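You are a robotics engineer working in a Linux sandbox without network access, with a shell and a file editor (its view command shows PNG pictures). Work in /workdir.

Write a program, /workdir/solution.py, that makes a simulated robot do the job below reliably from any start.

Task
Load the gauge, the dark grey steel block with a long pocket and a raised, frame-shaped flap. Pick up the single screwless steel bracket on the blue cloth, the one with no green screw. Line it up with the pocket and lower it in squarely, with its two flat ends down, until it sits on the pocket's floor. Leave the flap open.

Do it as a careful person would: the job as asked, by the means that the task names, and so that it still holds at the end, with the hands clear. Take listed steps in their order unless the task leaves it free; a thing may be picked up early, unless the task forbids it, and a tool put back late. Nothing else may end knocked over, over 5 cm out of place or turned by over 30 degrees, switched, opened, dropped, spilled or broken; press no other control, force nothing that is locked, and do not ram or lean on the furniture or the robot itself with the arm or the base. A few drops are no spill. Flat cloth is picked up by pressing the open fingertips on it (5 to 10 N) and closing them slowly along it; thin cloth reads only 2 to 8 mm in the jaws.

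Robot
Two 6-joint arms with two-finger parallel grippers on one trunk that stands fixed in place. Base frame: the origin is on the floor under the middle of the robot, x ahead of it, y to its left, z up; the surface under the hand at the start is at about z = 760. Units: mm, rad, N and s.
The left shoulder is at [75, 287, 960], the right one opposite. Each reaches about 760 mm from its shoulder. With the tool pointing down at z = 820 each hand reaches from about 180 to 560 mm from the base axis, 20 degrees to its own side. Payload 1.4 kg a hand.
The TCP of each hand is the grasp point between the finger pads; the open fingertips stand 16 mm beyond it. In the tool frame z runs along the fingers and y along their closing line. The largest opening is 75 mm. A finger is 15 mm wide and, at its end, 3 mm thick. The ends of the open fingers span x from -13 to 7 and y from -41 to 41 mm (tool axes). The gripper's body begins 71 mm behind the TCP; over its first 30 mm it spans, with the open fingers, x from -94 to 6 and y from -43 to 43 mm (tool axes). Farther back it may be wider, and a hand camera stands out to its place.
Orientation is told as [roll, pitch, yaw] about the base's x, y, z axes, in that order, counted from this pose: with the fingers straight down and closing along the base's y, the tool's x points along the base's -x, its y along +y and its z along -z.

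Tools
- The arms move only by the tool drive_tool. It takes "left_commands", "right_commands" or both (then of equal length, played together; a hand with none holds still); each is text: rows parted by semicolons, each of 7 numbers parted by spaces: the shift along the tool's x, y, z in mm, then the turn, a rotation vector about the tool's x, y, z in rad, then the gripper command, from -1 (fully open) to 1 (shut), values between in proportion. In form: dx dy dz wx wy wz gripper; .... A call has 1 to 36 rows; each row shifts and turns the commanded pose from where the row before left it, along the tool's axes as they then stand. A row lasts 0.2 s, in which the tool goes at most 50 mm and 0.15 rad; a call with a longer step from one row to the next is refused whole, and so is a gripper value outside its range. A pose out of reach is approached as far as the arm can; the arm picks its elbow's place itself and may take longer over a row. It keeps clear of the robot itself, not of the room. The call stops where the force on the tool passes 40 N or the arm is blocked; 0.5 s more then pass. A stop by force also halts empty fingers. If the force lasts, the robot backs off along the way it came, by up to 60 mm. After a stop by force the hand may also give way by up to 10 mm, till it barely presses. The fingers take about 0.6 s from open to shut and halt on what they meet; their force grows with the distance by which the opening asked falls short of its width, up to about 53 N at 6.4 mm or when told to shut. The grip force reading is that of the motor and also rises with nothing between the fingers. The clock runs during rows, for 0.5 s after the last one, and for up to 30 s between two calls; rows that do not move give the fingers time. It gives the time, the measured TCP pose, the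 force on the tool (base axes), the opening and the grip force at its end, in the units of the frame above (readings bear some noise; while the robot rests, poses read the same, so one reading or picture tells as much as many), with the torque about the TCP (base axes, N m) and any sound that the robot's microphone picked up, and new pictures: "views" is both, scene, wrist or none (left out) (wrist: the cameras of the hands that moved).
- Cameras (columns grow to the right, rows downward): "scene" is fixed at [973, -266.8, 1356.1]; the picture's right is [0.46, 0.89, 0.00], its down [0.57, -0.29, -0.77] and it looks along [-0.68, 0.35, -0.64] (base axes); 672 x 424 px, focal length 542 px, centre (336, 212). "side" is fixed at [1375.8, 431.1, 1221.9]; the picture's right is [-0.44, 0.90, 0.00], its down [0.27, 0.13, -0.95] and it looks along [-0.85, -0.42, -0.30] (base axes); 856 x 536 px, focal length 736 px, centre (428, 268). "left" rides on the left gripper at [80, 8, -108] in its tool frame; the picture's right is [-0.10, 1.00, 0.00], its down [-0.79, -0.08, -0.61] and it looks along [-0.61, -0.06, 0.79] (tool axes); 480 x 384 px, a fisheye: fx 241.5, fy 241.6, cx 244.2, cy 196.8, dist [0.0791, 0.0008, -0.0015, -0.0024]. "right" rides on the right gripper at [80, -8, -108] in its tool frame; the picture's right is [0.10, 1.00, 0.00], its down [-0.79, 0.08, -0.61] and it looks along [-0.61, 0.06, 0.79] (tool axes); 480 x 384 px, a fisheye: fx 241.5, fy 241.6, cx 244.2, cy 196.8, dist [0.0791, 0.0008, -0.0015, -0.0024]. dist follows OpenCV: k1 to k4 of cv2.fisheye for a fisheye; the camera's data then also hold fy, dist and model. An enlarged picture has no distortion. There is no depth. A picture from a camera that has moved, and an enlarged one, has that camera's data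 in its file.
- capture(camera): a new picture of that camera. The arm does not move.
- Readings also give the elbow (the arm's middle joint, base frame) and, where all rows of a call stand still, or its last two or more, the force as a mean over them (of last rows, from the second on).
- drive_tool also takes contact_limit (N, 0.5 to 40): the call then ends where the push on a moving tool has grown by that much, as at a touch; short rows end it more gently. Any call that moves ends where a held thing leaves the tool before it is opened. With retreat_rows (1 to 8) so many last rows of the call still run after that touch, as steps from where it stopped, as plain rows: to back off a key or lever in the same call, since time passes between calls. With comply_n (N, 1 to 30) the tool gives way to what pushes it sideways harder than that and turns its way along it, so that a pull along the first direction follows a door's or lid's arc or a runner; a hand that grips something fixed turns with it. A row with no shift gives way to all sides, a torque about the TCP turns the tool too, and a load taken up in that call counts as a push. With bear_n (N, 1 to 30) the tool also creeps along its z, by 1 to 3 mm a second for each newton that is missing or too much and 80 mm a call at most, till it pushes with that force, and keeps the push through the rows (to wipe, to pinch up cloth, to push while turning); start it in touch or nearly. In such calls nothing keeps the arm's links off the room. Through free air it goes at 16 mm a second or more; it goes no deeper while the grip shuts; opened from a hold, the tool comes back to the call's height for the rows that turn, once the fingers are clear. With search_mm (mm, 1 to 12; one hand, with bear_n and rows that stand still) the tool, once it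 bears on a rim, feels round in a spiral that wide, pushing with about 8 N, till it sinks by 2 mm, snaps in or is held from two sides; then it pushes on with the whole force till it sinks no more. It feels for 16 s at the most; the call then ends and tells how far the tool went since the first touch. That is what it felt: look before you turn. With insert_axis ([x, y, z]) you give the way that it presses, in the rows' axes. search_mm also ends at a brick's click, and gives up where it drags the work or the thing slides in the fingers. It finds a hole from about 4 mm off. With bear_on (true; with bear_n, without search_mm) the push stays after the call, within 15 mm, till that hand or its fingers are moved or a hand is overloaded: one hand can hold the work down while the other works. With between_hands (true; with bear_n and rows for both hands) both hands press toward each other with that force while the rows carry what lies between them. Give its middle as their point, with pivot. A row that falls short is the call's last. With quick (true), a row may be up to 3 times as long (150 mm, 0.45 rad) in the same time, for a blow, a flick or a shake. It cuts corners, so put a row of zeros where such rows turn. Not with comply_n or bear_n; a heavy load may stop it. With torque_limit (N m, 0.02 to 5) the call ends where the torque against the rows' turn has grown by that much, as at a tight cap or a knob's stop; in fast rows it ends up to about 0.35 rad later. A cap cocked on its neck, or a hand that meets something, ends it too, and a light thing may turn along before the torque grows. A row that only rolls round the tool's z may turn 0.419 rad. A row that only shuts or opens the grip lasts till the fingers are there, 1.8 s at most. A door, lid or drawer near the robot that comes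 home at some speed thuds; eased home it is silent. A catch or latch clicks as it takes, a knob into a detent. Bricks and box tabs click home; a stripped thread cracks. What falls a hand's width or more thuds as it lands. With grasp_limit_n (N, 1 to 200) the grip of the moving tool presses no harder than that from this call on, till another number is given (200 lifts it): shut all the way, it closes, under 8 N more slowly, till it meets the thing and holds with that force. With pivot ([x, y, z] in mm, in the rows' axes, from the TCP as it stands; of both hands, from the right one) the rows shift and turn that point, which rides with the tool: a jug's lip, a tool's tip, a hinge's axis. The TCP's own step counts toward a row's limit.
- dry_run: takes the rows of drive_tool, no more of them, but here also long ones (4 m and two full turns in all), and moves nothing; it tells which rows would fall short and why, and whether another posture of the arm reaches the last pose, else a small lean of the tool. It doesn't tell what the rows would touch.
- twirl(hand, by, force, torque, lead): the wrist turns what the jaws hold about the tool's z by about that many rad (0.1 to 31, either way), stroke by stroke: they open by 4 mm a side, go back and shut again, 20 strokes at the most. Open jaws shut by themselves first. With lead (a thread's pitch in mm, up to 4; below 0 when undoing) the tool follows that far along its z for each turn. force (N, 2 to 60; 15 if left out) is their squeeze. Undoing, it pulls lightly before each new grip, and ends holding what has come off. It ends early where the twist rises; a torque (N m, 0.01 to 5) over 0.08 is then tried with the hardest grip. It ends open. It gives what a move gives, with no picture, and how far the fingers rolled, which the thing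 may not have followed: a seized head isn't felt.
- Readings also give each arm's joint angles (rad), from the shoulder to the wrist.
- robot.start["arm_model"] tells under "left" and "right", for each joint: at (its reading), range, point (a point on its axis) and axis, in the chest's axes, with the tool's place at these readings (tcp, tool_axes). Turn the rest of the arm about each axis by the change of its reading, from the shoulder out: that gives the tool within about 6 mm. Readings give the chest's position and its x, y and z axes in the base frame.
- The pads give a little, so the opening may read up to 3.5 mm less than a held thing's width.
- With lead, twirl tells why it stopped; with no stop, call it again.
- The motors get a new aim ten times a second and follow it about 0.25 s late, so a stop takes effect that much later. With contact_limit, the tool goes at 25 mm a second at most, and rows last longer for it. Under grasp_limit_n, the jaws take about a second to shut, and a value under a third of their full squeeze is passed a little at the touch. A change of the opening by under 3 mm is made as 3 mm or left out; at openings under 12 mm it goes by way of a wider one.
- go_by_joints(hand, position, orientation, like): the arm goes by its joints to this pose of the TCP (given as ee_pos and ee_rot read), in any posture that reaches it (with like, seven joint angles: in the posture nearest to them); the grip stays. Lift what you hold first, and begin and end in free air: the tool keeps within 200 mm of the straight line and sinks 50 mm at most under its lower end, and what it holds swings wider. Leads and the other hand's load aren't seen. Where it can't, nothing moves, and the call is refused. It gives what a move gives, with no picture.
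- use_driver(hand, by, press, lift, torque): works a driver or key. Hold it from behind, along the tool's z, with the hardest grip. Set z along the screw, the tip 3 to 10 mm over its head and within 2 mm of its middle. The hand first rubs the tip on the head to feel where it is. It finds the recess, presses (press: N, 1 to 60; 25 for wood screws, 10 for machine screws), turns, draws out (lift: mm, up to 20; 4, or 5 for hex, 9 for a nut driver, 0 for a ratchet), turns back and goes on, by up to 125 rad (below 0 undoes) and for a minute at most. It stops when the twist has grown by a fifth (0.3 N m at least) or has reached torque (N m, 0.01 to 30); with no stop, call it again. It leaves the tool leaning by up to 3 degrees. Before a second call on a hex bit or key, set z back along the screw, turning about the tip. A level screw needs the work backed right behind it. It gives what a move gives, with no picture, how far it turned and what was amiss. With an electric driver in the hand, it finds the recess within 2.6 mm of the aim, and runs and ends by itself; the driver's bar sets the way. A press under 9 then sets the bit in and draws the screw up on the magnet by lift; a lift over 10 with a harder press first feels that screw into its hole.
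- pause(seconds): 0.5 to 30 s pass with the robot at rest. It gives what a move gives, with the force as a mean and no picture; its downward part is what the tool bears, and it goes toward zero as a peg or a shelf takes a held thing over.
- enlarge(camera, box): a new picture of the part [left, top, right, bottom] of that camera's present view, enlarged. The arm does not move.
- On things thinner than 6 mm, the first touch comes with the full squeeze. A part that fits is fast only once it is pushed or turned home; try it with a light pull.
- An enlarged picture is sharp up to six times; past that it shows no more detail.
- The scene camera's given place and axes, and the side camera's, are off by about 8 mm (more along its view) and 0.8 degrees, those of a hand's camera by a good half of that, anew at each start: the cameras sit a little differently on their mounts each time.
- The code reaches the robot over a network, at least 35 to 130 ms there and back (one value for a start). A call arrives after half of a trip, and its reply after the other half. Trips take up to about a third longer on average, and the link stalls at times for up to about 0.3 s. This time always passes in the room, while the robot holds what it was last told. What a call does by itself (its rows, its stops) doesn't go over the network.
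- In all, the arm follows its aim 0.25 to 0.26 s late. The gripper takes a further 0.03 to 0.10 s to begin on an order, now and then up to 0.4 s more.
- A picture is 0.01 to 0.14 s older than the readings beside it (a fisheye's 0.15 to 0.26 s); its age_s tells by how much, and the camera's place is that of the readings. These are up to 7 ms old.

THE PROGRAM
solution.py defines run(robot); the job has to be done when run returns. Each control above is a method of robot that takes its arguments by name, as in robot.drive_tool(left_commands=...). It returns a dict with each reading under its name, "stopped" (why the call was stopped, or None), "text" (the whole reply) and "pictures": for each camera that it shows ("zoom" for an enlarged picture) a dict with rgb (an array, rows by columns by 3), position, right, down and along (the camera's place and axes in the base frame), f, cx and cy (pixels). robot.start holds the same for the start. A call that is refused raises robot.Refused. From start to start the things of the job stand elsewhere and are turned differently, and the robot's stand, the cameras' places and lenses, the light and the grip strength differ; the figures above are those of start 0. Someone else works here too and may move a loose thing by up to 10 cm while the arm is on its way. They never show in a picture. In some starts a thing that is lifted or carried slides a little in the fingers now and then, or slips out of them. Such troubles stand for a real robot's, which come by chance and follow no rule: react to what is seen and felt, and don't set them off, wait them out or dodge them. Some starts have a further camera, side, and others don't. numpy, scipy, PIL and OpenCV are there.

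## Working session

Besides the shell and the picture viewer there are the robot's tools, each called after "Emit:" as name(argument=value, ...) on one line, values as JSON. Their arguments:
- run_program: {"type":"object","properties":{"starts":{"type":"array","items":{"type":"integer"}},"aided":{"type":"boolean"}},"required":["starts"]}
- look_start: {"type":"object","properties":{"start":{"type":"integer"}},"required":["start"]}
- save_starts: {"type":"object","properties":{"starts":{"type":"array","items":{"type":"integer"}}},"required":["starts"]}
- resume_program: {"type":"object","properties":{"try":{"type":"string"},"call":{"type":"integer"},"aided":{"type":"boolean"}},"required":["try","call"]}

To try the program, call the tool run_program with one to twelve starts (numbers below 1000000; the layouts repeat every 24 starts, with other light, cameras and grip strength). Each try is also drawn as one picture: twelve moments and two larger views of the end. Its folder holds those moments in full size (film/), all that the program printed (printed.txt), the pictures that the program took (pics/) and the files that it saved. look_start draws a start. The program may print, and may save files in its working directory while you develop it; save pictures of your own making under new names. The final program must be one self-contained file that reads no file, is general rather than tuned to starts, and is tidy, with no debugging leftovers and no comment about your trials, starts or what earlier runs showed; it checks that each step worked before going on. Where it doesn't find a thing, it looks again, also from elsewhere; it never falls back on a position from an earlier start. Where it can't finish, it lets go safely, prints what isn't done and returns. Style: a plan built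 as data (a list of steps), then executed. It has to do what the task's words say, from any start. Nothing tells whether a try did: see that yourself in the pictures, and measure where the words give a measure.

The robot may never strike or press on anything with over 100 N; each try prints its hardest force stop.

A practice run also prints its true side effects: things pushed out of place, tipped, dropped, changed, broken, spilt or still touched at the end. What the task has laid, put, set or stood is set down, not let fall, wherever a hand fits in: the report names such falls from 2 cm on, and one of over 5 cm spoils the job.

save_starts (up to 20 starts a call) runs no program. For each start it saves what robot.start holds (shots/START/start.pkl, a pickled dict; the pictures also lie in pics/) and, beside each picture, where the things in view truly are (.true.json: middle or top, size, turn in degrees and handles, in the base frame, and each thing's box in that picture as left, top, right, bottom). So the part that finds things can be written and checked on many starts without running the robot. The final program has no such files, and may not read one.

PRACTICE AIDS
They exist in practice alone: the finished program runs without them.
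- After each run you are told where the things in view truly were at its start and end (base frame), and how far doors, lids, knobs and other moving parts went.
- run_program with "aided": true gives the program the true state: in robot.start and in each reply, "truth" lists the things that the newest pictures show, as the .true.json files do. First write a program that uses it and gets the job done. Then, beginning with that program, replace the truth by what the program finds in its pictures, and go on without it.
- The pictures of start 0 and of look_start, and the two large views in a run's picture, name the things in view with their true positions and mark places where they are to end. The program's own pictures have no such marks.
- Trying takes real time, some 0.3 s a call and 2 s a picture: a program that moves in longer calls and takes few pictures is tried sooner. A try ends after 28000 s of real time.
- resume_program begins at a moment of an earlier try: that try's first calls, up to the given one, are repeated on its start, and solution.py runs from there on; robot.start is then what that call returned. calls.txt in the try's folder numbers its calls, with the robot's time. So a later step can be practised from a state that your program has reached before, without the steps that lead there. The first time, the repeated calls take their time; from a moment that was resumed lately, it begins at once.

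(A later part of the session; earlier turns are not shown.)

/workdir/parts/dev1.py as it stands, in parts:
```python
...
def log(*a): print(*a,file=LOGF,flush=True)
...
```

```bash
cd /workdir && cat > lg.sh <<'EOF'
#!/bin/sh
# lg.sh start [pattern]
d=$(ls -d /workdir/runs/*_start$1 | tail -1); echo "== $d"; cat $d/printed.txt | tail -8
grep -E "${2:-.}" $d/log.txt | grep -v '>>' | sed 's/  */ /g; s/\[ /[/g; s/\.0\b//g; s/ \]/]/g; s/, / /g'
EOF
chmod +x lg.sh; ./lg.sh 18; ./lg.sh 15 ' L |measure|play'; ./lg.sh 1 ' L |measure|play'
```

```text
== /workdir/runs/012_start18
could not lower it to the pocket's floor: the left hand is at the end of its reach
could not lower it to the pocket's floor: the bracket would not enter the pocket
could not lower it to the pocket's floor: the bracket would not enter the pocket
could not lower it to the pocket's floor: the bracket would not enter the pocket
2 afar G0.92 [456.53 -64.42 775. 0. 0. -57.38]
4 afar B0.93 [424.84 111.53 760. 0. 0. 9.21]
 pick up the bracket ['left' 'grip w12 [-17. 0. 28. 0. -20. 0.] cost 0.16']
 line it up with the pocket ['left' 'entry 1 -1']
 G [456.53 -64.42 775. 0. 0. -57.38] B [424.84 111.53 760. 0. 0. 9.21]
4 << make_plan cpu 1.9 ([429 103 770] 9 0 [760 780])
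8 cal F0.92 [86.14 7.31 -115.74 -37.64 -0.04 95.43]
9 sight left G0.89 [469.68 -69.43 775. -0. 0. -55.36] bias [1.6 0.57 -1.41]
10 sight left B0.97 [430.18 104.87 760. -0. 0. 11.35] bias [0.83 0.78 -1.44]
13 sight left B0.99 [429.46 104.36 760. -0. 0. 11.25] bias [1.51 0.81 -1.56]
16 sight left B0.96 [429.37 104.22 760. -0. 0. 11.28] bias [2.03 0.78 -1.54]
19 jaws B0.93 [-0.16 0.26 -0.02 0.04 -0.01 0.09] 32.3
22 jaws B0.99 [0.33 -0.03 0.18 -0.05 -0.2 0.04] 10.4
22 << pick_up cpu 1.1 ([424 107 794] 9 1 [783 805])
25 jaws B0.98 [-0.01 0.21 0.07 0.19 0.02 0.31] 10.4
26 sight left G0.94 [460.97 -66.04 775. -0. 0. -55.27] bias [-0.61 0.1 -2.32]
29 play [-22.62 13.83]
30 sight left G0.85 [460.65 -67.9 775. -0. 0. -55.13] bias [-0.56 0.12 -1.79]
30 << line_up cpu 0.6 ([444 -82 810] -58 0 [799 821])
32 L G0.91 B0.96 [3.5 -2.3 -2. 16. 18.9 2.5] 0 F [-7. -1.6 -0.9] [792 818]
34 L G0.91 B0.98 [1.9 1.3 1.6 12.7 15.9 2.9] 0 F [-2.8 -1. 1.3] [788 815]
36 L G0.92 B0.96 [1.1 1.6 1.9 11.2 14.2 3.] 0 F [-0.1 -1. 1.5] [787 813]
38 L G0.91 B0.96 [3.9 1. 1.9 2.3 6.5 2.9] 0 F [-6.2 -0.8 -0.2] [778 806]
40 L G0.90 B0.95 [2.3 2.8 3.5 3.1 6.9 3.2] 1 F [-1. -0.3 -1.9] [779 806]
42 L G0.91 B0.97 [0.3 3.3 3.8 3.5 6.4 3.2] 1 F [5.3 1.4 0.9] [779 806]
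44 L G0.88 B0.96 [3.8 2.5 2.9 0.3 3.8 3.1] 0 F [6.9 1.8 -0.5] [776 803]
46 L G0.87 B0.96 [3.9 1.7 1.9 -2.5 0.5 2.9] 2 F [-5.3 -1.9 -0.4] [773 800]
48 L G0.90 B0.96 [0.8 2.5 2.6 -1.7 1.7 2.9] 2 F [-10.4 -2.2 0.2] [773 800]
50 L G0.89 B0.95 [0.8 2.4 2.7 -2.3 1.3 3.] 2 F [-7. -0.8 0.5] [773 801]
52 L G0.89 B0.96 [0.8 2.1 2.4 -1.8 1.5 3.] 2 F [-7.6 -0.6 0.7] [773 801]
54 L G0.90 B0.96 [0.8 1.5 2.2 -1.9 1.7 3.3] 2 F [-9.6 -0.8 1.6] [772 801]
56 L G0.92 B0.96 [0.8 1.4 2.1 -1.7 2.3 3.3] 2 F [-8.1 0.4 1.6] [772 802]
58 L G0.91 B0.95 [0.8 1.4 1.9 -1.7 2.8 3.3] 2 F [-8.9 -0.4 1.3] [772 802]
59 << feel_way_in cpu 3.5 ([460 -71 786] -58 8 [772 800])
62 L G0.90 B0.96 [5.4 -2.6 -1.2 1.4 5.5 3.3] 0 F [5.4 1.4 -0.6] [776 805]
64 L G0.90 B0.95 [2.2 -3.2 -2.3 1.1 4.5 3.2] 1 F [-8.5 -1.6 0.8] [776 804]
66 L G0.92 B0.96 [2.9 0.7 1. 0.7 3.6 3.2] 1 F [-4.9 -1.9 1.3] [775 803]
68 L G0.91 B0.97 [2.7 2.4 2.8 -2.5 1.5 3.] 2 F [-6.5 -2.2 0.7] [773 801]
70 L G0.91 B0.98 [1.2 1.5 2.1 -2.6 1.3 2.9] 2 F [-6.9 -2.2 0.8] [773 800]
72 L G0.91 B0.96 [0.9 1.6 2.1 -2.2 1.1 2.9] 2 F [-3.6 0.3 1.5] [773 800]
74 L G0.91 B0.96 [0.8 1.7 2.2 -1.5 1.6 2.9] 2 F [-9.3 -1.3 0.2] [773 801]
76 L G0.91 B0.97 [0.7 1.7 2.2 -1.4 1.7 3.3] 2 F [-8.6 -1.7 2.7] [773 801]
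78 L G0.97 B0.98 [0.7 1.8 2.1 -1.3 3. 3.3] 2 F [-8.4 -1.1 2.6] [773 803]
80 L G0.93 B0.97 [1.3 1.5 2.5 -3.6 -0.1 3.7] 2 F [1.7 1.7 3.] [772 799]
81 << feel_way_in cpu 2.5 ([460 -72 786] -58 7 [772 800])
84 L G0.93 B0.94 [4.8 -4.1 -3.2 0.6 4.2 2.9] 0 F [6. 1.3 -0.4] [776 803]
86 L G0.95 B0.94 [2.5 -3.8 -2.9 5.4 8.3 2.9] 0 F [0.1 -0.8 1.1] [781 807]
88 L G0.95 B0.95 [2.9 1.5 1.9 1.1 4.6 3.] 1 F [-1.7 -0.9 0.2] [777 804]
90 L G0.96 B0.96 [0.6 2.1 2.5 1.5 4.1 3.] 1 F [-0.2 -1.1 1.5] [777 803]
92 L G0.94 B0.96 [2.5 1.9 2.4 -2.3 0.6 2.9] 2 F [8.6 0.8 1.7] [773 800]
94 L G0.96 B0.96 [1.2 2.3 2.7 -2.4 1.2 2.9] 2 F [-7.2 -1.1 0.1] [773 800]
96 L G0.97 B0.96 [1.1 2.3 3.1 -2.4 1.9 2.9] 2 F [-5.5 -0.9 0.8] [773 801]
98 L G0.99 B0.96 [-4. -0.2 1. 8.1 9. 2.8] 0 F [0.1 0.4 -1.8] [784 808]
98 << feel_way_in cpu 2 ([462 -76 796] -58 5 [784 808])
101 L G0.99 B0.95 [3.2 -2. -1.4 7.5 11.4 2.8] 0 F [-1.2 -0. -0.4] [783 810]
103 L G0.97 B0.97 [3.3 -1.4 -0.9 3.8 7.2 2.9] 1 F [5.6 1.4 -0.4] [779 806]
105 L G0.95 B0.95 [1.8 0.2 0.9 7. 9.9 3.1] 0 F [-5.3 -1.4 0.3] [783 809]
107 L G0.97 B0.96 [2.1 3. 3.4 5.8 8.8 3.1] 0 F [-7.2 -1. -0.2] [781 808]
109 L G0.98 B0.96 [0.8 3.4 3.7 5.1 7.6 3.1] 0 F [3.8 0.2 1.3] [780 807]
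111 L G0.99 B0.95 [4. 2.6 3. -1.6 2.4 3.] 2 F [-6.1 -1.5 -0.4] [774 802]
113 L G0.99 B0.96 [1. 3. 3.5 -2.5 0.9 3.1] 2 F [1.7 0. 1.8] [773 800]
115 L G0.99 B0.95 [0.8 1.7 2. -1.1 1.7 3.] 2 F [-12. -2.2 -1.2] [774 801]
117 L G0.99 B0.94 [0.8 1.2 1.5 -1.1 2.6 3.] 2 F [-10. -0.9 -0.2] [773 802]
119 L G0.96 B0.96 [0.9 0.7 1.1 -1.8 2.3 3.1] 2 F [-3. 0.5 0.9] [773 802]
121 L G0.99 B0.94 [1. 0.2 0.7 -5.5 -1.6 2.9] 5 F [1.8 1.7 1.2] [770 797]
123 L G0.96 B0.94 [0.7 0.1 0.1 -1.8 -2. 1.1] 5 F [8.6 2.6 -1.4] [773 795]
125 L G0.96 B0.92 [-14.2 -5.9 -4. 11.5 5.8 -0.3] 0 F [-4.7 -1.2 0.1] [781 808]
125 << feel_way_in cpu 3.2 ([464 -87 794] -58 3 [781 808])
128 L G0.92 B0.95 [6. -2. -1.1 7.4 11.1 2.4] 0 F [4.3 1.3 -0.5] [783 810]
130 L G0.95 B0.95 [0.4 1.8 2. 12.6 15.1 3.1] 0 F [-4.9 -0.4 0.8] [788 814]
132 L G0.93 B0.98 [2. 1.3 1.6 4.9 8.2 3.] 0 F [2.1 1.2 1.1] [780 807]
134 L G0.95 B0.95 [-1. 2.3 2.8 16.4 17.6 3.3] 0 F [-8.3 -2. -2.1] [792 817]
136 L G0.96 B0.95 [-0.9 2.3 2.7 18.7 20.1 3.2] 0 F [2.7 0.4 0.3] [794 819]
138 L G0.97 B0.95 [0. 1.8 2.3 18.9 21.4 3.1] 0 F [-0. 0.3 1.1] [794 821]
140 L G0.97 B0.95 [-1.9 1.5 2.1 34.4 33.7 3.2] 0 F [1.1 -0.2 0.2] [810 833]
140 << recover cpu 0 ([462 -73 821] -58 6 [810 833])
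142 afar G0.39 [456.68 -64.57 775. 0. 0. -57.63]
 set it down for a better grip ['left' '[430. 120. 760. 0. 0. -40.]']
 pick up the bracket ['right' 'grip w67 [-0. -8. 23. 0. -32. 90.] cost 0.45']
 line it up with the pocket ['right' 'entry 1 1']
 G [456.68 -64.57 775. 0. 0. -57.63] B [464.17 -68.77 810.65 5.55 -0.42 -55.4]
143 << make_plan cpu 1.7 ([462 -73 822] -58 6 [810 834])
146 jaws B0.96 [0.14 -0.09 -0.58 -0.27 0.41 0.14] 10.4
161 << set_down cpu 0.2 ([432 118 770] -43 0 [760 780])
165 cal F0.20 [80.71 -9.76 -108.27 -37.55 -0.41 83.92]
166 sight right G0.65 None bias [0. 0. 0.]
167 sight right B0.90 [430.61 132.73 760. 0. -0. -41.92] bias [-10.45 -1.42 2.5]
170 sight right B0.88 [428.17 132.15 760. 0. -0. -42.45] bias [-10.97 -2.15 3.59]
173 sight right B0.90 [428.02 132.64 760. 0. -0. -42.46] bias [-10.56 -2.29 3.56]
176 jaws B0.90 [-0.03 0.41 -0.16 0.37 0.08 0.27] 75
179 jaws B0.97 [-0.02 0.83 -0.42 0.09 -0. -0.2] 66.5
179 << pick_up cpu 6.7 ([429 114 788] -43 1 [777 798])
182 jaws B0.97 [0.02 -0.33 -2.47 -0.67 0.02 0.18] 66.3
183 sight right G0.72 [460.54 -65.02 775. 0. -0. -56.14] bias [-6.35 -1.61 4.25]
186 play [-16.96 8.29]
187 sight right G0.81 [460.75 -62.54 775. 0. -0. -57.24] bias [-7.78 -0.62 3.95]
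187 << line_up cpu 5 ([442 -85 803] -56 1 [792 814])
189 L G0.90 B0.93 [-0.6 7.3 7. 14.6 17.4 2.5] 0 F [0.1 -4.2 -0.3] [790 816]
191 L G0.89 B0.94 [2.2 2.8 3.2 11.6 14.7 2.9] 0 F [0.8 -4.7 1.8] [787 813]
193 L G0.87 B0.89 [2.4 4.3 4.5 7.4 10.5 3.1] 0 F [-1. -4.6 1.2] [783 810]
195 L G0.87 B0.91 [2.5 4.8 5. 1.8 5. 3.6] 0 F [0.6 -3.8 0.1] [777 805]
197 L G0.87 B0.91 [2.6 -1.3 -1. 5. 8. 2.3] 0 F [0.1 1.4 -0.9] [780 807]
199 L G0.88 B0.89 [2.9 -0. 0.4 4. 7.4 2.6] 1 F [0.8 -4.3 0.2] [779 806]
201 L G0.89 B0.89 [3.3 2.4 3.1 2.4 6.2 3.2] 1 F [0.4 -4.3 1.] [778 806]
203 L G0.84 B0.89 [3.2 0.9 1.5 1.2 4.8 2.6] 1 F [0.6 -1. 0.3] [776 804]
205 L G0.85 B0.91 [3.2 2.2 2.6 0.8 4.4 2.9] 1 F [-0.9 -2.3 0.] [776 803]
207 L G0.90 B0.90 [2. 4.1 4.2 -1.3 1.5 3.] 2 F [-1. 2.4 0.1] [774 801]
209 L G0.90 B0.93 [1.5 1. 1.4 -2.6 0.9 3.1] 2 F [-0.8 -5.3 1.8] [772 800]
211 L G0.90 B0.92 [0.4 1.1 1.9 -3.7 0.7 3.4] 2 F [-0.4 -5.7 0.7] [771 800]
213 L G0.87 B0.92 [0.4 1.4 2.6 -2.8 1.5 3.6] 2 F [-1. 0.9 -0.] [772 801]
215 L G0.89 B0.93 [0.6 1.3 2.6 -3.3 0.7 3.3] 2 F [-0.4 2.7 0.7] [772 800]
217 L G0.89 B0.93 [0.6 1.2 2.7 -3.4 0.7 3.3] 2 F [-2.4 -1.9 -0.8] [772 800]
219 L G0.90 B0.91 [0.6 1.2 2.8 -3.4 0.8 3.3] 2 F [-1.1 -1.4 -0.7] [772 800]
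220 << feel_way_in cpu 19.9 ([461 -71 786] -56 8 [772 800])
223 L G0.87 B0.91 [-2.1 6.1 6.6 3.5 6.7 4.] 0 F [0.3 4.8 -1.] [779 807]
225 L G0.88 B0.90 [-0.2 3.8 4. 3.6 6.4 3.1] 0 F [0.6 4.4 -1.5] [779 806]
227 L G0.84 B0.88 [2.1 3.2 2.9 3.6 6.2 2.5] 1 F [0.3 -0.3 1.2] [779 805]
229 L G0.85 B0.91 [3.1 3.8 3.9 -0.8 2.2 2.9] 0 F [-0.8 -4. 0.4] [774 801]
231 L G0.88 B0.91 [3.1 2.3 2.4 -1.4 1.6 2.9] 2 F [-0.3 -4. 0.1] [773 801]
233 L G0.88 B0.91 [2.4 1.5 2.4 -2.3 1.3 3.3] 2 F [-0.7 -5.2 0.4] [772 801]
235 L G0.88 B0.91 [0.4 1.5 2.3 -3.3 1. 3.6] 2 F [-0.5 -1.2 1.5] [771 801]
237 L G0.86 B0.94 [0.6 1.1 2.6 -4.1 0.5 3.6] 2 F [-1.2 2.9 -0.6] [771 800]
239 L G0.89 B0.93 [0.7 1. 2.4 -4.1 0.5 3.4] 2 F [-1.3 3.8 0.1] [771 800]
241 L G0.92 B0.93 [0.7 0.8 2.6 -4.1 0.5 3.2] 2 F [0.4 1. -0.4] [771 800]
243 L G0.89 B0.91 [0.7 1. 2.9 -3.8 0.5 3.2] 2 F [-0.8 -2.2 -1.] [771 800]
244 << feel_way_in cpu 12.4 ([461 -71 785] -57 7 [771 800])
247 L G0.89 B0.90 [-2.4 5.6 5. 6.5 8.9 3.7] 0 F [1.5 4. -0.9] [782 809]
249 L G0.89 B0.89 [0.1 3.3 3.1 3.8 6.5 3.2] 1 F [0.4 1.3 1.2] [779 806]
251 L G0.84 B0.92 [1.5 4.2 4. 1.4 4. 2.7] 0 F [0.5 0. 1.3] [776 803]
253 L G0.85 B0.90 [3.2 5.1 5.2 0.4 3.8 3.] 0 F [0.7 -5.6 0.7] [775 803]
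255 L G0.89 B0.89 [3.1 1.8 2.3 1.4 5.2 3.4] 1 F [1.1 -4.2 -0.2] [777 805]
257 L G0.87 B0.90 [2.8 -0.5 0.1 2.7 6.1 2.7] 1 F [-0.3 0.7 2.3] [778 805]
259 L G0.87 B0.90 [3. 1.1 1.7 1. 4.5 2.8] 1 F [-0.5 0.2 1.2] [776 804]
261 L G0.86 B0.91 [3. 1.6 2.3 0. 3.5 2.8] 1 F [-0.3 -0.6 1.7] [775 802]
263 L G0.89 B0.91 [2.5 2.8 3.6 -2.1 1. 2.8] 2 F [-0.3 -6.4 1.2] [773 800]
265 L G0.88 B0.94 [1.8 1.3 1.8 -2.6 0.9 3.1] 2 F [-1.2 -4.7 1.] [772 800]
267 L G0.88 B0.94 [1.2 1.1 2. -3.4 0.8 3.3] 2 F [-1.6 -4.3 1.] [772 801]
269 L G0.88 B0.94 [0.7 1. 2. -3.9 0.6 3.5] 2 F [-0.7 -1.3 2.5] [771 801]
271 L G0.92 B0.95 [0.7 0.8 2.5 -4.4 0.2 3.5] 2 F [-1.2 1. -1.5] [771 800]
273 L G0.88 B0.94 [0.7 0.9 2.3 -4.3 0.1 3.3] 2 F [-0.3 1. -0.7] [771 800]
275 L G0.90 B0.94 [0.7 0.7 2.5 -4.4 0.2 3.3] 2 F [0.4 5.7 -1.5] [771 799]
276 << feel_way_in cpu 16.6 ([461 -71 785] -57 7 [771 799])
279 L G0.87 B0.89 [-2.1 5.6 6. 7.3 9.4 3.5] 0 F [0.7 3.7 -0.3] [783 809]
281 L G0.90 B0.92 [-0.9 5.4 5.1 3.8 6.4 3.3] 0 F [0.8 1. 1.5] [779 806]
283 L G0.86 B0.89 [1. 2.8 2.4 3.7 6.3 2.5] 1 F [1.3 -0.7 1.1] [779 805]
285 L G0.88 B0.91 [2.8 3.5 3.5 -1.6 1.5 3.] 2 F [0.1 -3.7 0.2] [773 801]
287 L G0.88 B0.92 [3.4 1.6 2.1 -2.4 1.1 3.2] 2 F [-1. -4.9 0.] [772 801]
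289 L G0.86 B0.92 [1.5 1.5 2.4 -3.8 0.8 3.7] 2 F [-0.7 -0.1 1.9] [771 801]
291 L G0.90 B0.93 [1.2 1.1 2.8 -4.2 0.6 3.3] 2 F [-0.6 2.6 -1.2] [771 800]
293 L G0.88 B0.94 [1.1 0.9 2.8 -4.1 0.7 3.1] 2 F [0.3 1.7 -0.3] [771 800]
295 L G0.91 B0.95 [1. 0.8 2.8 -4.1 0.6 3.1] 2 F [-0. -3. 0.5] [771 800]
297 L G0.87 B0.94 [0.8 0.8 2.8 -4.1 0.8 3.2] 2 F [1.5 -0. 1.3] [771 800]
298 << feel_way_in cpu 10.1 ([461 -71 786] -57 7 [772 800])
301 L G0.87 B0.88 [0.2 6.8 7.2 5.7 8.7 3.7] 0 F [1. 4.9 -1.6] [781 809]
303 L G0.89 B0.91 [0.3 2.7 3. 6. 8.8 3.] 0 F [0.6 -0.4 0.2] [781 808]
305 L G0.88 B0.90 [1.2 1.5 1.9 5.5 8.4 2.9] 0 F [0.6 0.1 1.9] [781 808]
307 L G0.88 B0.92 [2.3 3.5 3.3 1.6 5. 2.6] 1 F [0.4 1.3 1.] [777 804]
309 L G0.90 B0.90 [3.2 4.7 4.7 -2.1 1. 2.9] 2 F [0.6 -3.7 0.6] [773 800]
311 L G0.87 B0.93 [3.3 1.5 1.7 -2.3 0.9 3.3] 2 F [-0.6 -5.2 2.1] [772 801]
313 L G0.91 B0.93 [2.5 1.5 2.8 -3.4 1. 3.5] 2 F [-1.3 -5.8 2.5] [771 801]
315 L G0.88 B0.92 [0.7 1.5 3.4 -3.6 1. 3.7] 2 F [-2.5 -5.5 2.3] [771 801]
317 L G0.90 B0.94 [0.8 1. 3. -3.9 0.9 3.3] 2 F [-0.1 2.3 0.3] [771 800]
319 L G0.89 B0.94 [0.8 1.2 3. -3.7 0.9 3.3] 2 F [-0.1 2.4 0.9] [771 800]
321 L G0.89 B0.93 [0.8 0.9 3. -3.9 0.9 3.2] 2 F [-0.2 0.6 1.9] [771 800]
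322 << feel_way_in cpu 13.7 ([461 -71 786] -56 7 [771 800])
324 << recover cpu 0 ([453 -76 790] -57 9 [775 806])
326 afar G0.34 [456.92 -64.69 775. 0. 0. -57.54]
 set it down for a better grip ['right' '[390. -240. 760. 0. 0. -60.]']
 pick up the bracket ['right' 'grip w67 [-0. -8. 23. 0. -32. 90.] cost 0.45']
 line it up with the pocket ['right' 'entry 1 1']
 G [456.92 -64.69 775. 0. 0. -57.54] B [453.77 -69.05 779.93 -7.71 2.91 -56.37]
327 << make_plan cpu 1.6 ([454 -76 791] -57 9 [776 806])
330 jaws B0.94 [-0.06 -0.04 0.01 -0.13 0. -0.07] 66.3
344 << set_down cpu 0.7 ([396 -241 770] -60 0 [760 780])
346 sight right G0.85 [462.73 -67.66 775. 0. -0. -56.87] bias [-6.56 1.22 2.97]
347 sight right B0.89 [399.33 -239.04 760. 0. -0. -59.75] bias [-7.23 1.43 2.4]
350 sight right B0.72 [397.32 -239.23 760. 0. -0. -60.08] bias [-5.88 1.22 3.16]
353 sight right B0.79 [397.16 -239.79 760. 0. -0. -60.18] bias [-5.81 1.17 3.57]
357 jaws B0.90 [-0.73 0.32 -0.24 0.13 0.09 0.26] 75
361 jaws B0.94 [-0.12 -0.23 0.39 0.07 0.14 -0.07] 66.5
361 << pick_up cpu 6.4 ([393 -242 798] -60 1 [788 809])
363 jaws B0.87 [0.05 0.03 -0.08 0.11 0.02 0.14] 66.5
364 sight right G0.72 [460.03 -62.38 775. 0. -0. -57.45] bias [-5.64 -1.39 4.74]
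367 play [-14.56 13.44]
368 sight right G0.82 [460.53 -61.91 775. 0. -0. -57.44] bias [-8.46 -0.68 3.89]
368 << line_up cpu 7.5 ([445 -84 805] -58 1 [795 816])
370 L G0.87 B0.96 [0.3 7.2 6.7 15.6 17.7 2.5] 0 F [-0.6 -4.5 0.1] [791 817]
372 L G0.88 B0.93 [1.9 3.3 3.2 11.7 14.7 2.9] 0 F [-1. -7.9 0.5] [787 814]
374 L G0.88 B0.93 [3.6 2.3 2.5 8.6 12.6 3.] 0 F [-0.6 -5. 0.6] [784 812]
376 L G0.86 B0.88 [2.8 3.5 3.5 5.4 9.1 3.3] 0 F [-0.5 -2.9 0.3] [781 809]
378 L G0.84 B0.90 [2.6 3.1 3.5 2.4 6. 3.] 1 F [-1.1 -0.1 0.4] [778 805]
380 L G0.91 B0.90 [2.4 1.2 2. -0.5 2.8 2.8] 1 F [-0.5 1. 1.5] [774 802]
382 L G0.90 B0.92 [1.2 1.8 2.2 -1.6 1.1 2.8] 2 F [-0.2 -0.7 1.3] [773 800]
384 L G0.90 B0.93 [1.3 1.2 1.8 -2.6 0.9 3.] 2 F [-1. -5.8 1.6] [772 800]
386 L G0.90 B0.93 [1.2 1.1 1.8 -3.5 0.9 3.2] 2 F [-0.7 -9. 1.9] [771 801]
388 L G0.90 B0.91 [1.1 0.9 1.9 -3.9 0.8 3.4] 2 F [-0.5 -7.2 2.4] [771 801]
390 L G0.89 B0.91 [0.7 1.1 2.9 -3.5 1. 3.4] 2 F [-1. -1.2 -0.9] [771 801]
392 L G0.89 B0.91 [0.6 1.3 2.8 -3.4 0.8 3.5] 2 F [-0.6 1.1 1.5] [771 801]
394 L G0.90 B0.93 [0.7 1.2 2.9 -3.4 0.8 3.5] 2 F [-1.3 -1.2 0.6] [771 801]
395 << feel_way_in cpu 16 ([461 -71 786] -56 8 [771 800])
398 L G0.89 B0.92 [-3. 6.5 7. 5. 8. 3.9] 0 F [0.7 4.6 -0.9] [780 808]
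400 L G0.87 B0.91 [-0.4 4.2 4.3 3. 5.7 2.8] 0 F [1.4 4.1 -1.5] [778 805]
402 L G0.84 B0.92 [0.3 5.1 5.1 2.4 5.3 3.] 0 F [-0.6 -5.7 -0.5] [777 805]
404 L G0.86 B0.89 [2.7 2.9 2.9 3.2 6.2 2.9] 1 F [-0. -4.3 1.] [778 805]
406 L G0.87 B0.90 [3.6 3.9 4. -0.8 2.3 3.] 0 F [0.5 -3.6 1.] [774 802]
408 L G0.90 B0.90 [3.4 1.5 1.5 -0.6 2.5 3.] 1 F [-0. -3.9 1.] [774 802]
410 L G0.94 B0.90 [3.4 1.8 1.9 -1.9 1.2 3.1] 2 F [-0.8 -3.1 1.2] [773 800]
412 L G0.92 B0.93 [2.5 1.5 2.9 -3.9 1. 3.5] 2 F [-1.2 -4.7 0.9] [771 801]
414 L G0.92 B0.92 [2.5 1.4 3. -4. 1.1 3.5] 2 F [-0.7 -2.5 1.3] [771 801]
416 L G0.92 B0.91 [2.4 1.5 3. -4. 1.1 3.6] 2 F [-0.6 -2. 2.8] [771 801]
418 L G0.89 B0.91 [2.4 1.6 2.9 -3.9 1.1 3.5] 2 F [0. 1.7 1.1] [771 800]
420 L G0.90 B0.92 [2.3 1.6 2.9 -4.9 0.3 3.9] 2 F [-0.9 1.8 1.6] [771 800]
422 L G0.88 B0.93 [1. 0.9 2.7 -4. 0.3 2.9] 2 F [-1.3 1.3 0.9] [772 800]
423 << feel_way_in cpu 12.1 ([461 -71 786] -56 6 [772 800])
426 L G0.88 B0.88 [-2.9 5.9 6. 8.2 10.1 2.9] 0 F [0.2 4.7 -1.7] [783 809]
428 L G0.90 B0.89 [-0. 6.6 6.4 3.3 6. 3.5] 0 F [0.3 -5. 1.3] [779 806]
430 L G0.85 B0.93 [0.5 4.5 4. 2.3 4.8 3.] 0 F [0.7 -3.7 2.2] [777 804]
432 L G0.90 B0.90 [2.8 3.8 3.9 -0.3 2.9 2.9] 0 F [0.6 -2. 1.1] [774 802]
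434 L G0.85 B0.87 [2.9 0.3 0.3 2.7 5.9 2.8] 1 F [0.8 -3.5 0.] [778 805]
436 L G0.87 B0.88 [3.7 1.6 1.8 2.6 6.3 3.1] 0 F [-0.3 -1.4 -0.9] [778 806]
438 L G0.89 B0.89 [4.8 0.9 1.8 2.5 6.8 3.] 0 F [-0.8 4.4 -1.] [778 806]
440 L G0.86 B0.89 [4.4 2.9 3.4 2.5 6.3 2.9] 0 F [0.1 0.3 -0.8] [778 806]
442 L G0.87 B0.89 [2. 3.1 3.5 3. 5.6 2.9] 1 F [-0.3 -4. 0.6] [778 805]
444 L G0.91 B0.89 [1.7 3.6 4.3 -1.6 1.4 2.8] 2 F [-0.3 -3.7 1.2] [773 801]
446 L G0.87 B0.92 [0.3 1.4 1.9 -2.8 0.5 3.2] 2 F [-0.1 -4.2 1.2] [772 800]
448 L G0.88 B0.90 [0.6 0.8 2.3 -3.9 0.3 3.4] 2 F [-1.7 -5.2 1.2] [771 800]
450 L G0.88 B0.93 [0.5 1.3 2.5 -3.3 1. 3.6] 2 F [0.1 -0.2 -1.1] [771 801]
452 L G0.89 B0.93 [0.6 1.2 2.6 -3.5 1. 3.5] 2 F [-1.5 3.6 -0.8] [771 801]
454 L G0.90 B0.93 [0.6 1.1 2.5 -3.8 0.6 3.5] 2 F [-1.3 0.6 -1.3] [771 800]
456 L G0.88 B0.93 [0.7 0.9 2.3 -4.9 -0.4 3.7] 2 F [-1.2 -2.7 -1.8] [771 800]
457 << feel_way_in cpu 17.5 ([461 -71 785] -56 7 [771 800])
460 L G0.90 B0.89 [-3.1 6.3 6.7 7.5 9.8 3.3] 0 F [0.8 3.3 -0.9] [783 810]
462 L G0.88 B0.88 [-0.7 3.5 3.3 6. 8.8 2.9] 0 F [-0.3 -0.5 0.9] [781 808]
464 L G0.89 B0.93 [2.2 4.7 5. 0.7 3.8 2.9] 0 F [0.2 -4.3 0.9] [776 803]
466 L G0.87 B0.92 [2.1 3.7 3.7 0.9 3.7 3.1] 0 F [-0.1 -3.6 0.8] [776 803]
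468 L G0.85 B0.91 [2.2 3.2 3.1 1.9 4.8 3.1] 1 F [0.2 -4.3 0.1] [777 804]
470 L G0.89 B0.91 [4.1 2. 2.3 -0.9 2.7 3.] 2 F [0.1 -2.7 0.7] [774 802]
472 L G0.92 B0.92 [3.7 1.5 2.6 -2.7 1.2 3.1] 2 F [-1.6 -4.3 1.] [772 800]
474 L G0.90 B0.91 [1.8 1.6 2.7 -3.6 1. 3.5] 2 F [-1.6 -5.5 1.1] [771 801]
476 L G0.89 B0.92 [1.8 1.4 2.7 -4.8 0.2 4.2] 2 F [-1.6 -4.8 1.9] [771 801]
478 L G0.93 B0.91 [0.8 1. 3. -3.9 1.1 3.] 2 F [-1.7 1.6 1.1] [771 800]
480 L G0.89 B0.95 [0.8 0.9 2.7 -3.9 0.8 3.] 2 F [-0.5 -1.6 4.] [771 800]
482 L G0.91 B0.93 [0.8 0.7 2.5 -3.9 0.8 2.9] 2 F [-0.7 -5.3 3.3] [771 800]
483 << feel_way_in cpu 13.3 ([461 -71 785] -56 8 [771 799])
486 L G0.89 B0.91 [-1.2 7.5 8.2 5. 7.7 4.] 0 F [0.5 2.8 -0.6] [780 808]
488 L G0.85 B0.90 [-0.6 4.3 3.8 3.5 6.5 3.3] 0 F [0.8 1.6 -0.9] [779 806]
490 L G0.86 B0.89 [2.1 3.2 2.8 3.7 6.5 2.6] 1 F [1. 3.3 -0.9] [779 806]
492 L G0.87 B0.90 [2.9 3.7 3.5 0.2 3.3 2.7] 0 F [0.3 -4.5 1.2] [775 802]
494 L G0.93 B0.87 [3.7 2.8 3.6 -1.6 1.8 2.8] 2 F [-0.2 -4.3 0.6] [773 801]
496 L G0.87 B0.89 [2.3 1.4 2.5 -2.2 1.1 3.5] 2 F [-2. -6. 0.5] [772 801]
498 L G0.90 B0.90 [0.4 1.4 2.2 -2.8 0.9 3.4] 2 F [-2.1 -2.1 0.2] [772 801]
500 L G0.88 B0.91 [0.5 1.3 2. -3.4 0.9 3.5] 2 F [-1.1 -4.1 1.4] [771 801]
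502 L G0.87 B0.95 [0.7 0.8 2.2 -4.4 0.4 3.4] 2 F [-2.1 2.5 0.2] [771 800]
504 L G0.90 B0.92 [0.7 0.6 2.5 -4.3 0.6 3.2] 2 F [-1.5 2.6 -1.6] [771 800]
506 L G0.92 B0.91 [0.8 0.5 2.4 -5.5 -0.5 3.7] 2 F [-1.1 0.3 -0.7] [771 800]
507 << feel_way_in cpu 9.7 ([461 -71 784] -56 7 [771 798])
509 << recover cpu 0 ([455 -76 793] -56 10 [779 808])
511 afar G0.55 [457.17 -64.67 775. 0. 0. -57.39]
 set it down for a better grip ['right' '[390. -240. 760. 0. 0. -60.]']
 pick up the bracket ['right' 'grip w67 [-0. -8. 23. 0. -32. 90.] cost 0.45']
 line it up with the pocket ['right' 'entry 1 1']
 G [457.17 -64.67 775. 0. 0. -57.39] B [455.25 -68.46 781.45 -8.64 2.41 -55.93]
512 << make_plan cpu 1.8 ([456 -76 793] -56 9 [779 808])
514 jaws B0.94 [0.04 -0.28 0.03 -0.63 -0.17 -0.24] 66.5
528 << set_down cpu 0.2 ([393 -241 770] -60 0 [760 780])
530 sight right G0.64 None bias [-7.63 -0.32 4.17]
531 sight right B0.88 [397.27 -240.03 760. 0. -0. -59.74] bias [-7.41 1.4 2.41]
534 sight right B0.75 [395.15 -239.07 760. 0. -0. -59.75] bias [-5.98 1.11 3.32]
537 sight right B0.77 [394.91 -238.93 760. 0. -0. -59.94] bias [-5.83 1.11 3.45]
540 jaws B0.90 [-0.38 0.26 -0.58 0.31 -0.04 0.2] 75
545 jaws B0.94 [-0.1 -0. -0.09 -0.22 -0.03 -0.28] 66.5
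545 << pick_up cpu 7.7 ([389 -242 798] -60 1 [787 809])
547 jaws B0.92 [0.02 -0.14 -0.35 -0.38 0.31 0.38] 66.5
548 sight right G0.70 [460.07 -62.7 775. 0. -0. -56.6] bias [-5.62 -1.46 4.59]
551 play [-7.12 11.44]
552 sight right G0.82 [460.84 -61.26 775. 0. -0. -56.95] bias [-8.75 -0.66 3.94]
552 << line_up cpu 7.6 ([444 -84 804] -57 1 [793 815])
554 L G0.90 B0.94 [0.6 8.4 8.3 16.1 18. 2.6] 0 F [0.2 -3.9 0.3] [792 817]
556 L G0.87 B0.93 [2.3 3.3 3.7 12.8 15.8 2.9] 0 F [-0.6 -4.5 0.3] [788 815]
558 L G0.89 B0.90 [2.3 3. 3.1 9.5 12.4 3.1] 0 F [-1.1 -4.6 -0.4] [785 812]
560 L G0.86 B0.89 [3.4 3.3 3.3 5.7 9.3 2.9] 0 F [-0.1 -2.9 1.1] [781 809]
562 L G0.83 B0.88 [3.3 1.9 2.3 3.9 7.4 2.8] 1 F [-0.5 -1.6 1.1] [779 806]
564 L G0.92 B0.90 [3.9 2.1 2.9 -0.4 3.3 3.1] 0 F [-0.9 -3.5 1.3] [774 803]
566 L G0.92 B0.90 [3.2 2.8 3.7 -2.5 1.2 3.1] 2 F [-0.5 -2.9 0.6] [772 800]
568 L G0.89 B0.91 [1.7 1.3 2.1 -2.6 1.3 3.1] 2 F [-1.6 -6.2 0.4] [772 801]
570 L G0.88 B0.92 [0.4 1. 1.9 -5.1 -0.3 4.1] 2 F [-0.5 0.5 1.3] [771 800]
572 L G0.91 B0.93 [0.5 0.9 1.7 -5.8 -1.4 3.4] 4 F [-1.3 2.5 0.7] [770 799]
574 L G0.90 B0.90 [0.5 1.1 1.8 -5.5 -2.6 2.9] 4 F [0.4 2.8 1.3] [770 797]
576 L G0.88 B0.91 [0.1 1. 1. -5.2 -5.1 2.7] 4 F [-0.2 1.1 -0.3] [770 794]
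578 L G0.87 B0.90 [0. 1.1 1.2 -5.3 -5. 2.8] 4 F [-1.2 -3.9 -0.6] [770 794]
580 L G0.88 B0.93 [0.1 0.9 1.3 -5.3 -5.1 2.9] 4 F [0.2 -1. -0.8] [770 794]
582 L G0.88 B0.91 [0.1 1. 1.2 -5.2 -5.3 2.7] 4 F [0.4 1.3 -1.5] [770 794]
584 L G0.89 B0.89 [0.1 1.6 1.4 -5.2 -5.2 2.8] 4 F [-0.1 -2.2 -2.1] [770 794]
585 << feel_way_in cpu 16.4 ([461 -71 782] -58 6 [770 794])
588 L G0.88 B0.90 [1.5 9.5 9.3 4.1 5.3 3.8] 0 F [-0.2 1.4 -2.7] [780 806]
590 L G0.87 B0.89 [0.9 3.3 2.6 6.8 9.5 2.4] 0 F [-0.5 -3.9 0.5] [782 808]
592 L G0.87 B0.89 [2.1 3.1 3.2 2.7 6.7 3.] 1 F [-0.7 -7.4 1.6] [777 805]
594 L G0.89 B0.92 [2. 2.1 2.9 -0.7 3.2 3.] 1 F [-0.3 -2.8 1.2] [774 802]
596 L G0.89 B0.88 [1.4 2.7 3.5 -2.1 1.5 2.9] 2 F [0.3 -2.1 0.8] [773 801]
598 L G0.89 B0.93 [1.3 0.8 1.5 -2.6 1.1 3.1] 2 F [-0.4 -5.2 1.7] [772 800]
600 L G0.91 B0.90 [1.2 1. 1.5 -2.6 1. 3.2] 2 F [-0.6 -5.8 1.1] [772 801]
602 L G0.91 B0.92 [1.1 0.9 1.2 -3. 0.9 3.2] 2 F [-1.6 -5.4 2.2] [772 801]
604 L G0.93 B0.90 [0.5 1.1 2.3 -3.2 0.9 3.3] 2 F [-1.8 -6.2 2.2] [772 801]
606 L G0.89 B0.89 [0.8 0.6 2.4 -5.5 -0.8 3.9] 2 F [-2.2 -6.8 2.2] [770 800]
608 L G0.89 B0.87 [0.8 0.4 2.4 -5.6 -0.8 3.5] 2 F [-2. 2.7 -0.3] [770 799]
609 << feel_way_in cpu 11.8 ([461 -71 785] -56 7 [770 799])
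612 L G0.87 B0.90 [-2.6 8. 7.9 5.5 8. 3.7] 0 F [1. 4.3 -1.2] [781 808]
614 L G0.87 B0.89 [-0.1 3.4 2.9 6.6 8.8 2.6] 0 F [0.2 0.1 1.6] [782 808]
616 L G0.91 B0.87 [1. 5.7 5.8 -0.1 2.6 3.] 0 F [0.7 -5.8 0.1] [775 802]
618 L G0.87 B0.90 [1.9 1.8 1.6 2. 5.2 3.] 1 F [-0.7 -5.1 0.9] [777 805]
620 L G0.90 B0.90 [2.4 2.2 2.3 0.1 3.6 3.1] 1 F [0.6 -3.1 0.9] [775 803]
622 L G0.91 B0.89 [2.5 2.6 2.9 -1.4 2. 3.1] 2 F [-0.8 -1.8 1.5] [773 801]
624 L G0.89 B0.92 [3. 1.5 1.8 -2.4 1.1 3.1] 2 F [0.3 -4. 1.8] [772 801]
626 L G0.92 B0.91 [2.9 1.4 2.1 -3.2 1.1 3.3] 2 F [-0.5 -4.8 2.] [771 801]
628 L G0.89 B0.90 [2. 1.4 3.2 -3.4 1.1 3.4] 2 F [-0.8 -3.4 2.2] [771 801]
630 L G0.89 B0.92 [1.8 1.3 3. -4.9 0.3 4.1] 2 F [-1. -3.3 4.6] [771 801]
632 L G0.87 B0.92 [1.6 1.4 3.3 -4.1 0.9 3.1] 2 F [-0.1 -0. 1.6] [771 800]
634 L G0.93 B0.93 [1.7 1.1 3.3 -4.3 1. 3.1] 2 F [-0.5 -2.9 3.4] [771 800]
635 << feel_way_in cpu 11.4 ([461 -71 786] -56 7 [771 800])
638 L G0.92 B0.92 [-3.2 7.5 8. 4.8 7.8 3.6] 0 F [1.3 4. -1.2] [781 808]
640 L G0.84 B0.89 [0.4 2.6 2.7 6.2 8.5 2.5] 0 F [0. -0.5 1.9] [781 807]
642 L G0.90 B0.91 [2.5 5.1 4.9 0.5 3.7 3.] 0 F [-0.1 -4.5 1.] [775 803]
644 L G0.87 B0.87 [2.4 2.6 2.6 2.8 6. 3.] 1 F [0.3 -4. 0.1] [778 805]
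646 L G0.92 B0.90 [3.1 3.7 3.7 -0.6 2.7 3.1] 0 F [-0.3 -2.2 1.2] [774 802]
648 L G0.94 B0.90 [3.2 4.2 4.4 -2.1 1.1 3.2] 2 F [-0. -4.3 1.] [773 801]
650 L G0.88 B0.91 [2.4 1.4 2. -2.5 1.2 3.1] 2 F [-1.3 -5.3 1.4] [772 800]
652 L G0.90 B0.92 [1.3 0.9 2.8 -3.4 1. 3.4] 2 F [-1. -6.3 1.1] [772 801]
654 L G0.89 B0.92 [1.2 0.8 2.9 -3.4 1. 3.4] 2 F [-0.7 -1.3 3.6] [772 801]
656 L G0.87 B0.93 [0.6 1.1 2.7 -3.3 1.1 3.4] 2 F [-1.5 -2.2 2.1] [771 801]
658 L G0.93 B0.93 [0.6 0.8 2. -4.3 0.2 3.4] 2 F [-0.5 -0.6 2.3] [771 800]
660 L G0.95 B0.89 [0.6 0.6 1.7 -5. -0.6 3.] 2 F [-1.7 1.7 0.4] [770 799]
661 << feel_way_in cpu 10.1 ([461 -71 784] -57 8 [770 799])
664 L G0.90 B0.88 [-1.5 7.2 7.7 6.9 10.1 4.] 0 F [0.8 4.7 -0.7] [782 810]
666 L G0.93 B0.88 [-1. 4.1 3.9 5.9 8.4 3.2] 0 F [1.3 1.2 1.1] [781 808]
668 L G0.84 B0.89 [2.2 2.8 2.8 4.6 7.1 2.7] 0 F [0.3 0.1 2.] [779 806]
670 L G0.92 B0.90 [3.4 4.3 4.6 -0.1 3. 3.] 0 F [0. 0.8 0.8] [775 802]
672 L G0.94 B0.91 [3.4 4. 4.4 0.2 3.3 3.] 0 F [0. -4. 1.1] [775 803]
674 L G0.85 B0.89 [3.2 0.4 0.7 2.9 6. 2.9] 1 F [-1.7 -3.5 0.4] [778 805]
676 L G0.83 B0.88 [3.3 0.9 1.3 3.5 7. 3.1] 1 F [-0.3 1.4 -0.5] [778 806]
678 L G0.85 B0.91 [3.2 2. 2.5 2.1 5.6 3.2] 1 F [0.2 3.7 -0.9] [777 805]
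680 L G0.88 B0.89 [2.2 3. 3.5 -0.8 3. 2.7] 1 F [-0.5 0.5 -0.2] [774 802]
682 L G0.89 B0.90 [1.7 3.1 3.5 -1.2 2.3 2.8] 2 F [0.4 -1.7 1.4] [774 801]
684 L G0.90 B0.92 [1.2 1. 1.1 -2.6 0.9 3.2] 2 F [0.3 -6. -0.8] [772 801]
686 L G0.89 B0.92 [0.1 1.5 1.6 -2.3 0.7 3.2] 2 F [-1.9 -4.4 2.6] [772 800]
688 L G0.91 B0.93 [0.7 0.9 2.5 -4.1 0.8 3.3] 2 F [-1.4 -6.5 1.7] [771 801]
690 L G0.91 B0.94 [0.9 0.6 2.8 -4.3 0.8 3.3] 2 F [-1.2 -6.8 1.8] [771 801]
692 L G0.93 B0.92 [0.9 0.9 3. -4. 0.9 3.4] 2 F [-0.8 -4.4 1.5] [771 801]
694 L G0.91 B0.93 [0.7 1. 2.9 -3.9 0.9 3.5] 2 F [-0.6 -0.1 3.4] [771 801]
695 << feel_way_in cpu 17.1 ([461 -71 786] -56 8 [771 801])
== /workdir/runs/012_start15
could not pick up the bracket: the bracket is not where it was
could not line it up with the pocket: the gauge is not where it was
could not line it up with the pocket: the gauge is not where it was
48 play [-23.01 8.13]
51 L G0.92 B0.98 [0.1 3.1 4.2 17.9 20.1 2.8] 0 F [-0.2 0.6 1.6] [794 819]
53 L G0.94 B0.97 [1.2 5.2 5.4 11.8 15. 3.1] 0 F [-2.1 -4. 0.8] [788 814]
55 L G0.95 B0.96 [1.7 5.4 5.3 7.1 10.5 3.3] 0 F [-0.7 -5.1 0.] [783 810]
57 L G0.94 B0.97 [0.5 0.1 0. 6.3 9.1 2.8] 0 F [-3.2 -6.3 1.] [782 808]
59 L G0.94 B0.97 [1.7 0.5 0.7 4.2 7.5 2.8] 1 F [-0.3 -3. 1.] [780 807]
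61 L G0.92 B0.96 [2.7 2.7 3. 0.8 4.5 2.9] 1 F [0.3 -0.4 2.4] [777 804]
63 L G0.92 B0.97 [4. 2.6 3. -0.3 3.3 3.] 0 F [-0.3 -2. -0.1] [776 803]
65 L G0.94 B0.96 [4.3 3.5 3.7 -2.8 0.7 3.1] 2 F [-1.3 -4.9 1.] [773 801]
67 L G0.94 B0.96 [3.1 0.6 1.2 -3.8 0.2 3.4] 2 F [-3.2 -6.4 0.8] [772 800]
69 L G0.93 B0.96 [2.6 0.6 1.2 -4. 0.1 3.5] 2 F [-3. -4.5 1.5] [772 800]
71 L G0.95 B0.95 [0.7 0.5 1.9 -4.7 0. 3.3] 2 F [-0.1 0.5 -1.1] [771 800]
73 L G0.94 B0.96 [0.7 0.4 2. -4.7 -0. 3.2] 2 F [1. 2.5 -1.2] [771 800]
75 L G0.94 B0.96 [0.7 0.5 1.9 -4.6 0. 3.2] 2 F [1.6 5.1 -1.2] [771 800]
77 L G0.93 B0.96 [0.6 0.5 1.9 -4.5 -0. 3.2] 2 F [0.2 2.9 -2.1] [771 800]
81 L G0.94 B0.95 [2.2 6.1 6.9 4.3 8.1 3.4] 0 F [2.6 5.9 -0.6] [780 808]
83 L G0.91 B0.97 [0.4 5.9 6. 0.4 3.1 3.2] 0 F [-1.2 -4.2 0.5] [776 803]
85 L G0.95 B0.97 [0.7 5.6 5.2 0.7 4. 3.2] 0 F [-0.9 -5.7 0.7] [777 804]
87 L G0.95 B0.97 [-0. 1.9 1.3 4.4 7.2 2.8] 1 F [-2.4 -6.4 -0.] [780 807]
89 L G0.95 B0.97 [2.6 0.9 1. 4.3 7.1 2.9] 1 F [-1.1 -4.4 -0.2] [780 807]
91 L G0.94 B0.96 [4. 0.1 0.8 2.9 6.4 2.8] 0 F [0.2 0.6 1.7] [779 806]
93 L G0.92 B0.95 [4.8 2.4 3. -0.2 3.7 3.1] 0 F [-1.1 -3.5 -0.3] [776 803]
95 L G0.91 B0.96 [3.4 1.6 1.9 -0.3 3. 2.9] 1 F [-0.5 -0.8 0.8] [775 802]
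97 L G0.90 B0.96 [3.3 1.4 1.8 -0.3 2.9 2.9] 1 F [-0.3 -0.2 1.8] [775 802]
99 L G0.93 B0.96 [3.5 2.4 2.8 -2.4 0.8 3.] 2 F [0.3 -0.1 0.8] [773 800]
101 L G0.92 B0.96 [0.6 0.5 1.8 -4.4 -0.6 3.2] 3 F [-4. -5.6 0.8] [772 799]
103 L G0.92 B0.95 [0.6 0.5 1.8 -4.4 -1. 3.2] 4 F [-0.2 1.4 -1.7] [772 799]
105 L G0.93 B0.96 [0.1 0.4 0.8 -3.4 -1.9 2.7] 5 F [1. 4.2 -1.9] [773 797]
107 L G0.94 B0.98 [0.2 0.4 0.9 -3.3 -4.2 0.5] 4 F [2.7 8.5 -1.8] [772 794]
109 L G0.91 B0.99 [0.2 1. 0.8 -4.6 -5.8 0.2] 4 F [1. 2.7 0.1] [770 792]
111 L G0.91 B0.99 [0.2 0.7 0.8 -5.3 -5.8 -0.1] 6 F [-0.6 -0.9 2.4] [770 791]
115 measure G0.94 B0.96 [0.09 -0.28 -5.74 -0.6 -0.07 -179.93]
== /workdir/runs/012_start1
could not line it up with the pocket: the gauge is not where it was
could not line it up with the pocket: the gauge is not where it was
could not line it up with the pocket: the gauge is not where it was
could not line it up with the pocket: the gauge is not where it was
```

```bash
cd /workdir && sed -i 's|s/, / /g.$|s/, / /g'"'"' \| head -${3:-60}|' lg.sh && tail -1 lg.sh; grep -vE '^(##|left_|right_|chest|clock| clock)' runs/012_start18/replies.txt | sed 's/[-0-9.]\+/N/g' | cut -c1-220 | sort | uniq -c | sort -rn | head -12; grep -B3 -iE 'short|reach' runs/012_start18/replies.txt | cut -c1-260 | head -24; ./lg.sh 1 'sight|afar|cal' 12;  ./lg.sh 15 'sight|afar|cal' 16
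```

```text
grep -E "${2:-.}" $d/log.txt | grep -v '>>' | sed 's/  */ /g; s/\[ /[/g; s/\.0\b//g; s/ \]/]/g; s/, / /g' | head -${3:-60}
    303 right joints allow a turn about the tool's z of: [N, N]
    295  N times; it has an f, cx and cy of its own
     90 left joints allow a turn about the tool's z of: [N, N]
      8  taken
== /workdir/runs/012_start1
could not line it up with the pocket: the gauge is not where it was
could not line it up with the pocket: the gauge is not where it was
could not line it up with the pocket: the gauge is not where it was
could not line it up with the pocket: the gauge is not where it was
2 afar G0.87 [643.06 -79.31 775. 0. 0. -69.6]
4 afar B0.93 [443.78 94.52 760. 0. 0. 97.74]
8 cal F0.93 [82.51 -7.56 -112.38 -37.87 -0.11 84.61]
9 sight right B1.00 [424.98 111.87 760. 0. -0. 98.02] bias [-1.61 -3.65 -1.37]
12 sight right B1.00 [423.91 113.42 760. 0. -0. 98.09] bias [-1.86 -3.64 -1.53]
15 sight right B1.00 [423.68 114.1 760. 0. -0. 98.11] bias [-1.76 -3.65 -1.5]
24 sight right G0.82 None bias [-1.76 -3.65 -1.5]
26 afar G0.87 [643.06 -79.32 775. 0. 0. -69.62]
29 sight right G0.82 None bias [-1.76 -3.65 -1.5]
31 afar G0.88 [643.05 -79.31 775. 0. 0. -69.62]
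34 sight right G0.83 None bias [-1.76 -3.65 -1.5]
36 afar G0.87 [643.06 -79.32 775. 0. 0. -69.62]
== /workdir/runs/012_start15
could not pick up the bracket: the bracket is not where it was
could not line it up with the pocket: the gauge is not where it was
could not line it up with the pocket: the gauge is not where it was
2 afar G0.93 [407.44 -100.01 775. 0. 0. -121.86]
4 afar B0.90 [440.34 108.2 760. 0. 0. 19.16]
8 cal F0.91 [80.24 12.34 -103.1 -37.8 -0.05 95.58]
9 sight left G0.89 [391.38 -121.24 775. 0. 0. -122.8] bias [-0.16 -0.52 0.79]
10 sight left B0.97 [430.86 87.28 760. 0. -0. 17.7] bias [0.6 -0.93 0.21]
13 sight left B0.18 None bias [0.6 -0.93 0.21]
16 afar G0.93 [407.44 -99.92 775. 0. 0. -121.91]
18 afar B0.86 [529.05 118.21 760. 0. 0. 20.19]
20 sight left B0.96 [521.66 98.95 760. 0. -0. 18.99] bias [0.53 -0.82 0.44]
23 sight left B0.99 [520.53 95.73 760. 0. -0. 18.79] bias [0.73 -0.66 0.44]
26 sight left B1.00 [520.86 95.98 760. 0. -0. 18.77] bias [0.74 -0.53 0.44]
35 sight left G0.67 None bias [0.74 -0.53 0.44]
37 afar G0.95 [407.44 -100.06 775. 0. 0. -121.96]
40 sight left G0.63 None bias [0.74 -0.53 0.44]
42 afar G0.93 [407.42 -100.06 775. 0. 0. -121.96]
45 sight left G0.73 [410.99 -135.63 775. -0. 0. -121.56] bias [-15.23 -3.68 -4.13]
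```

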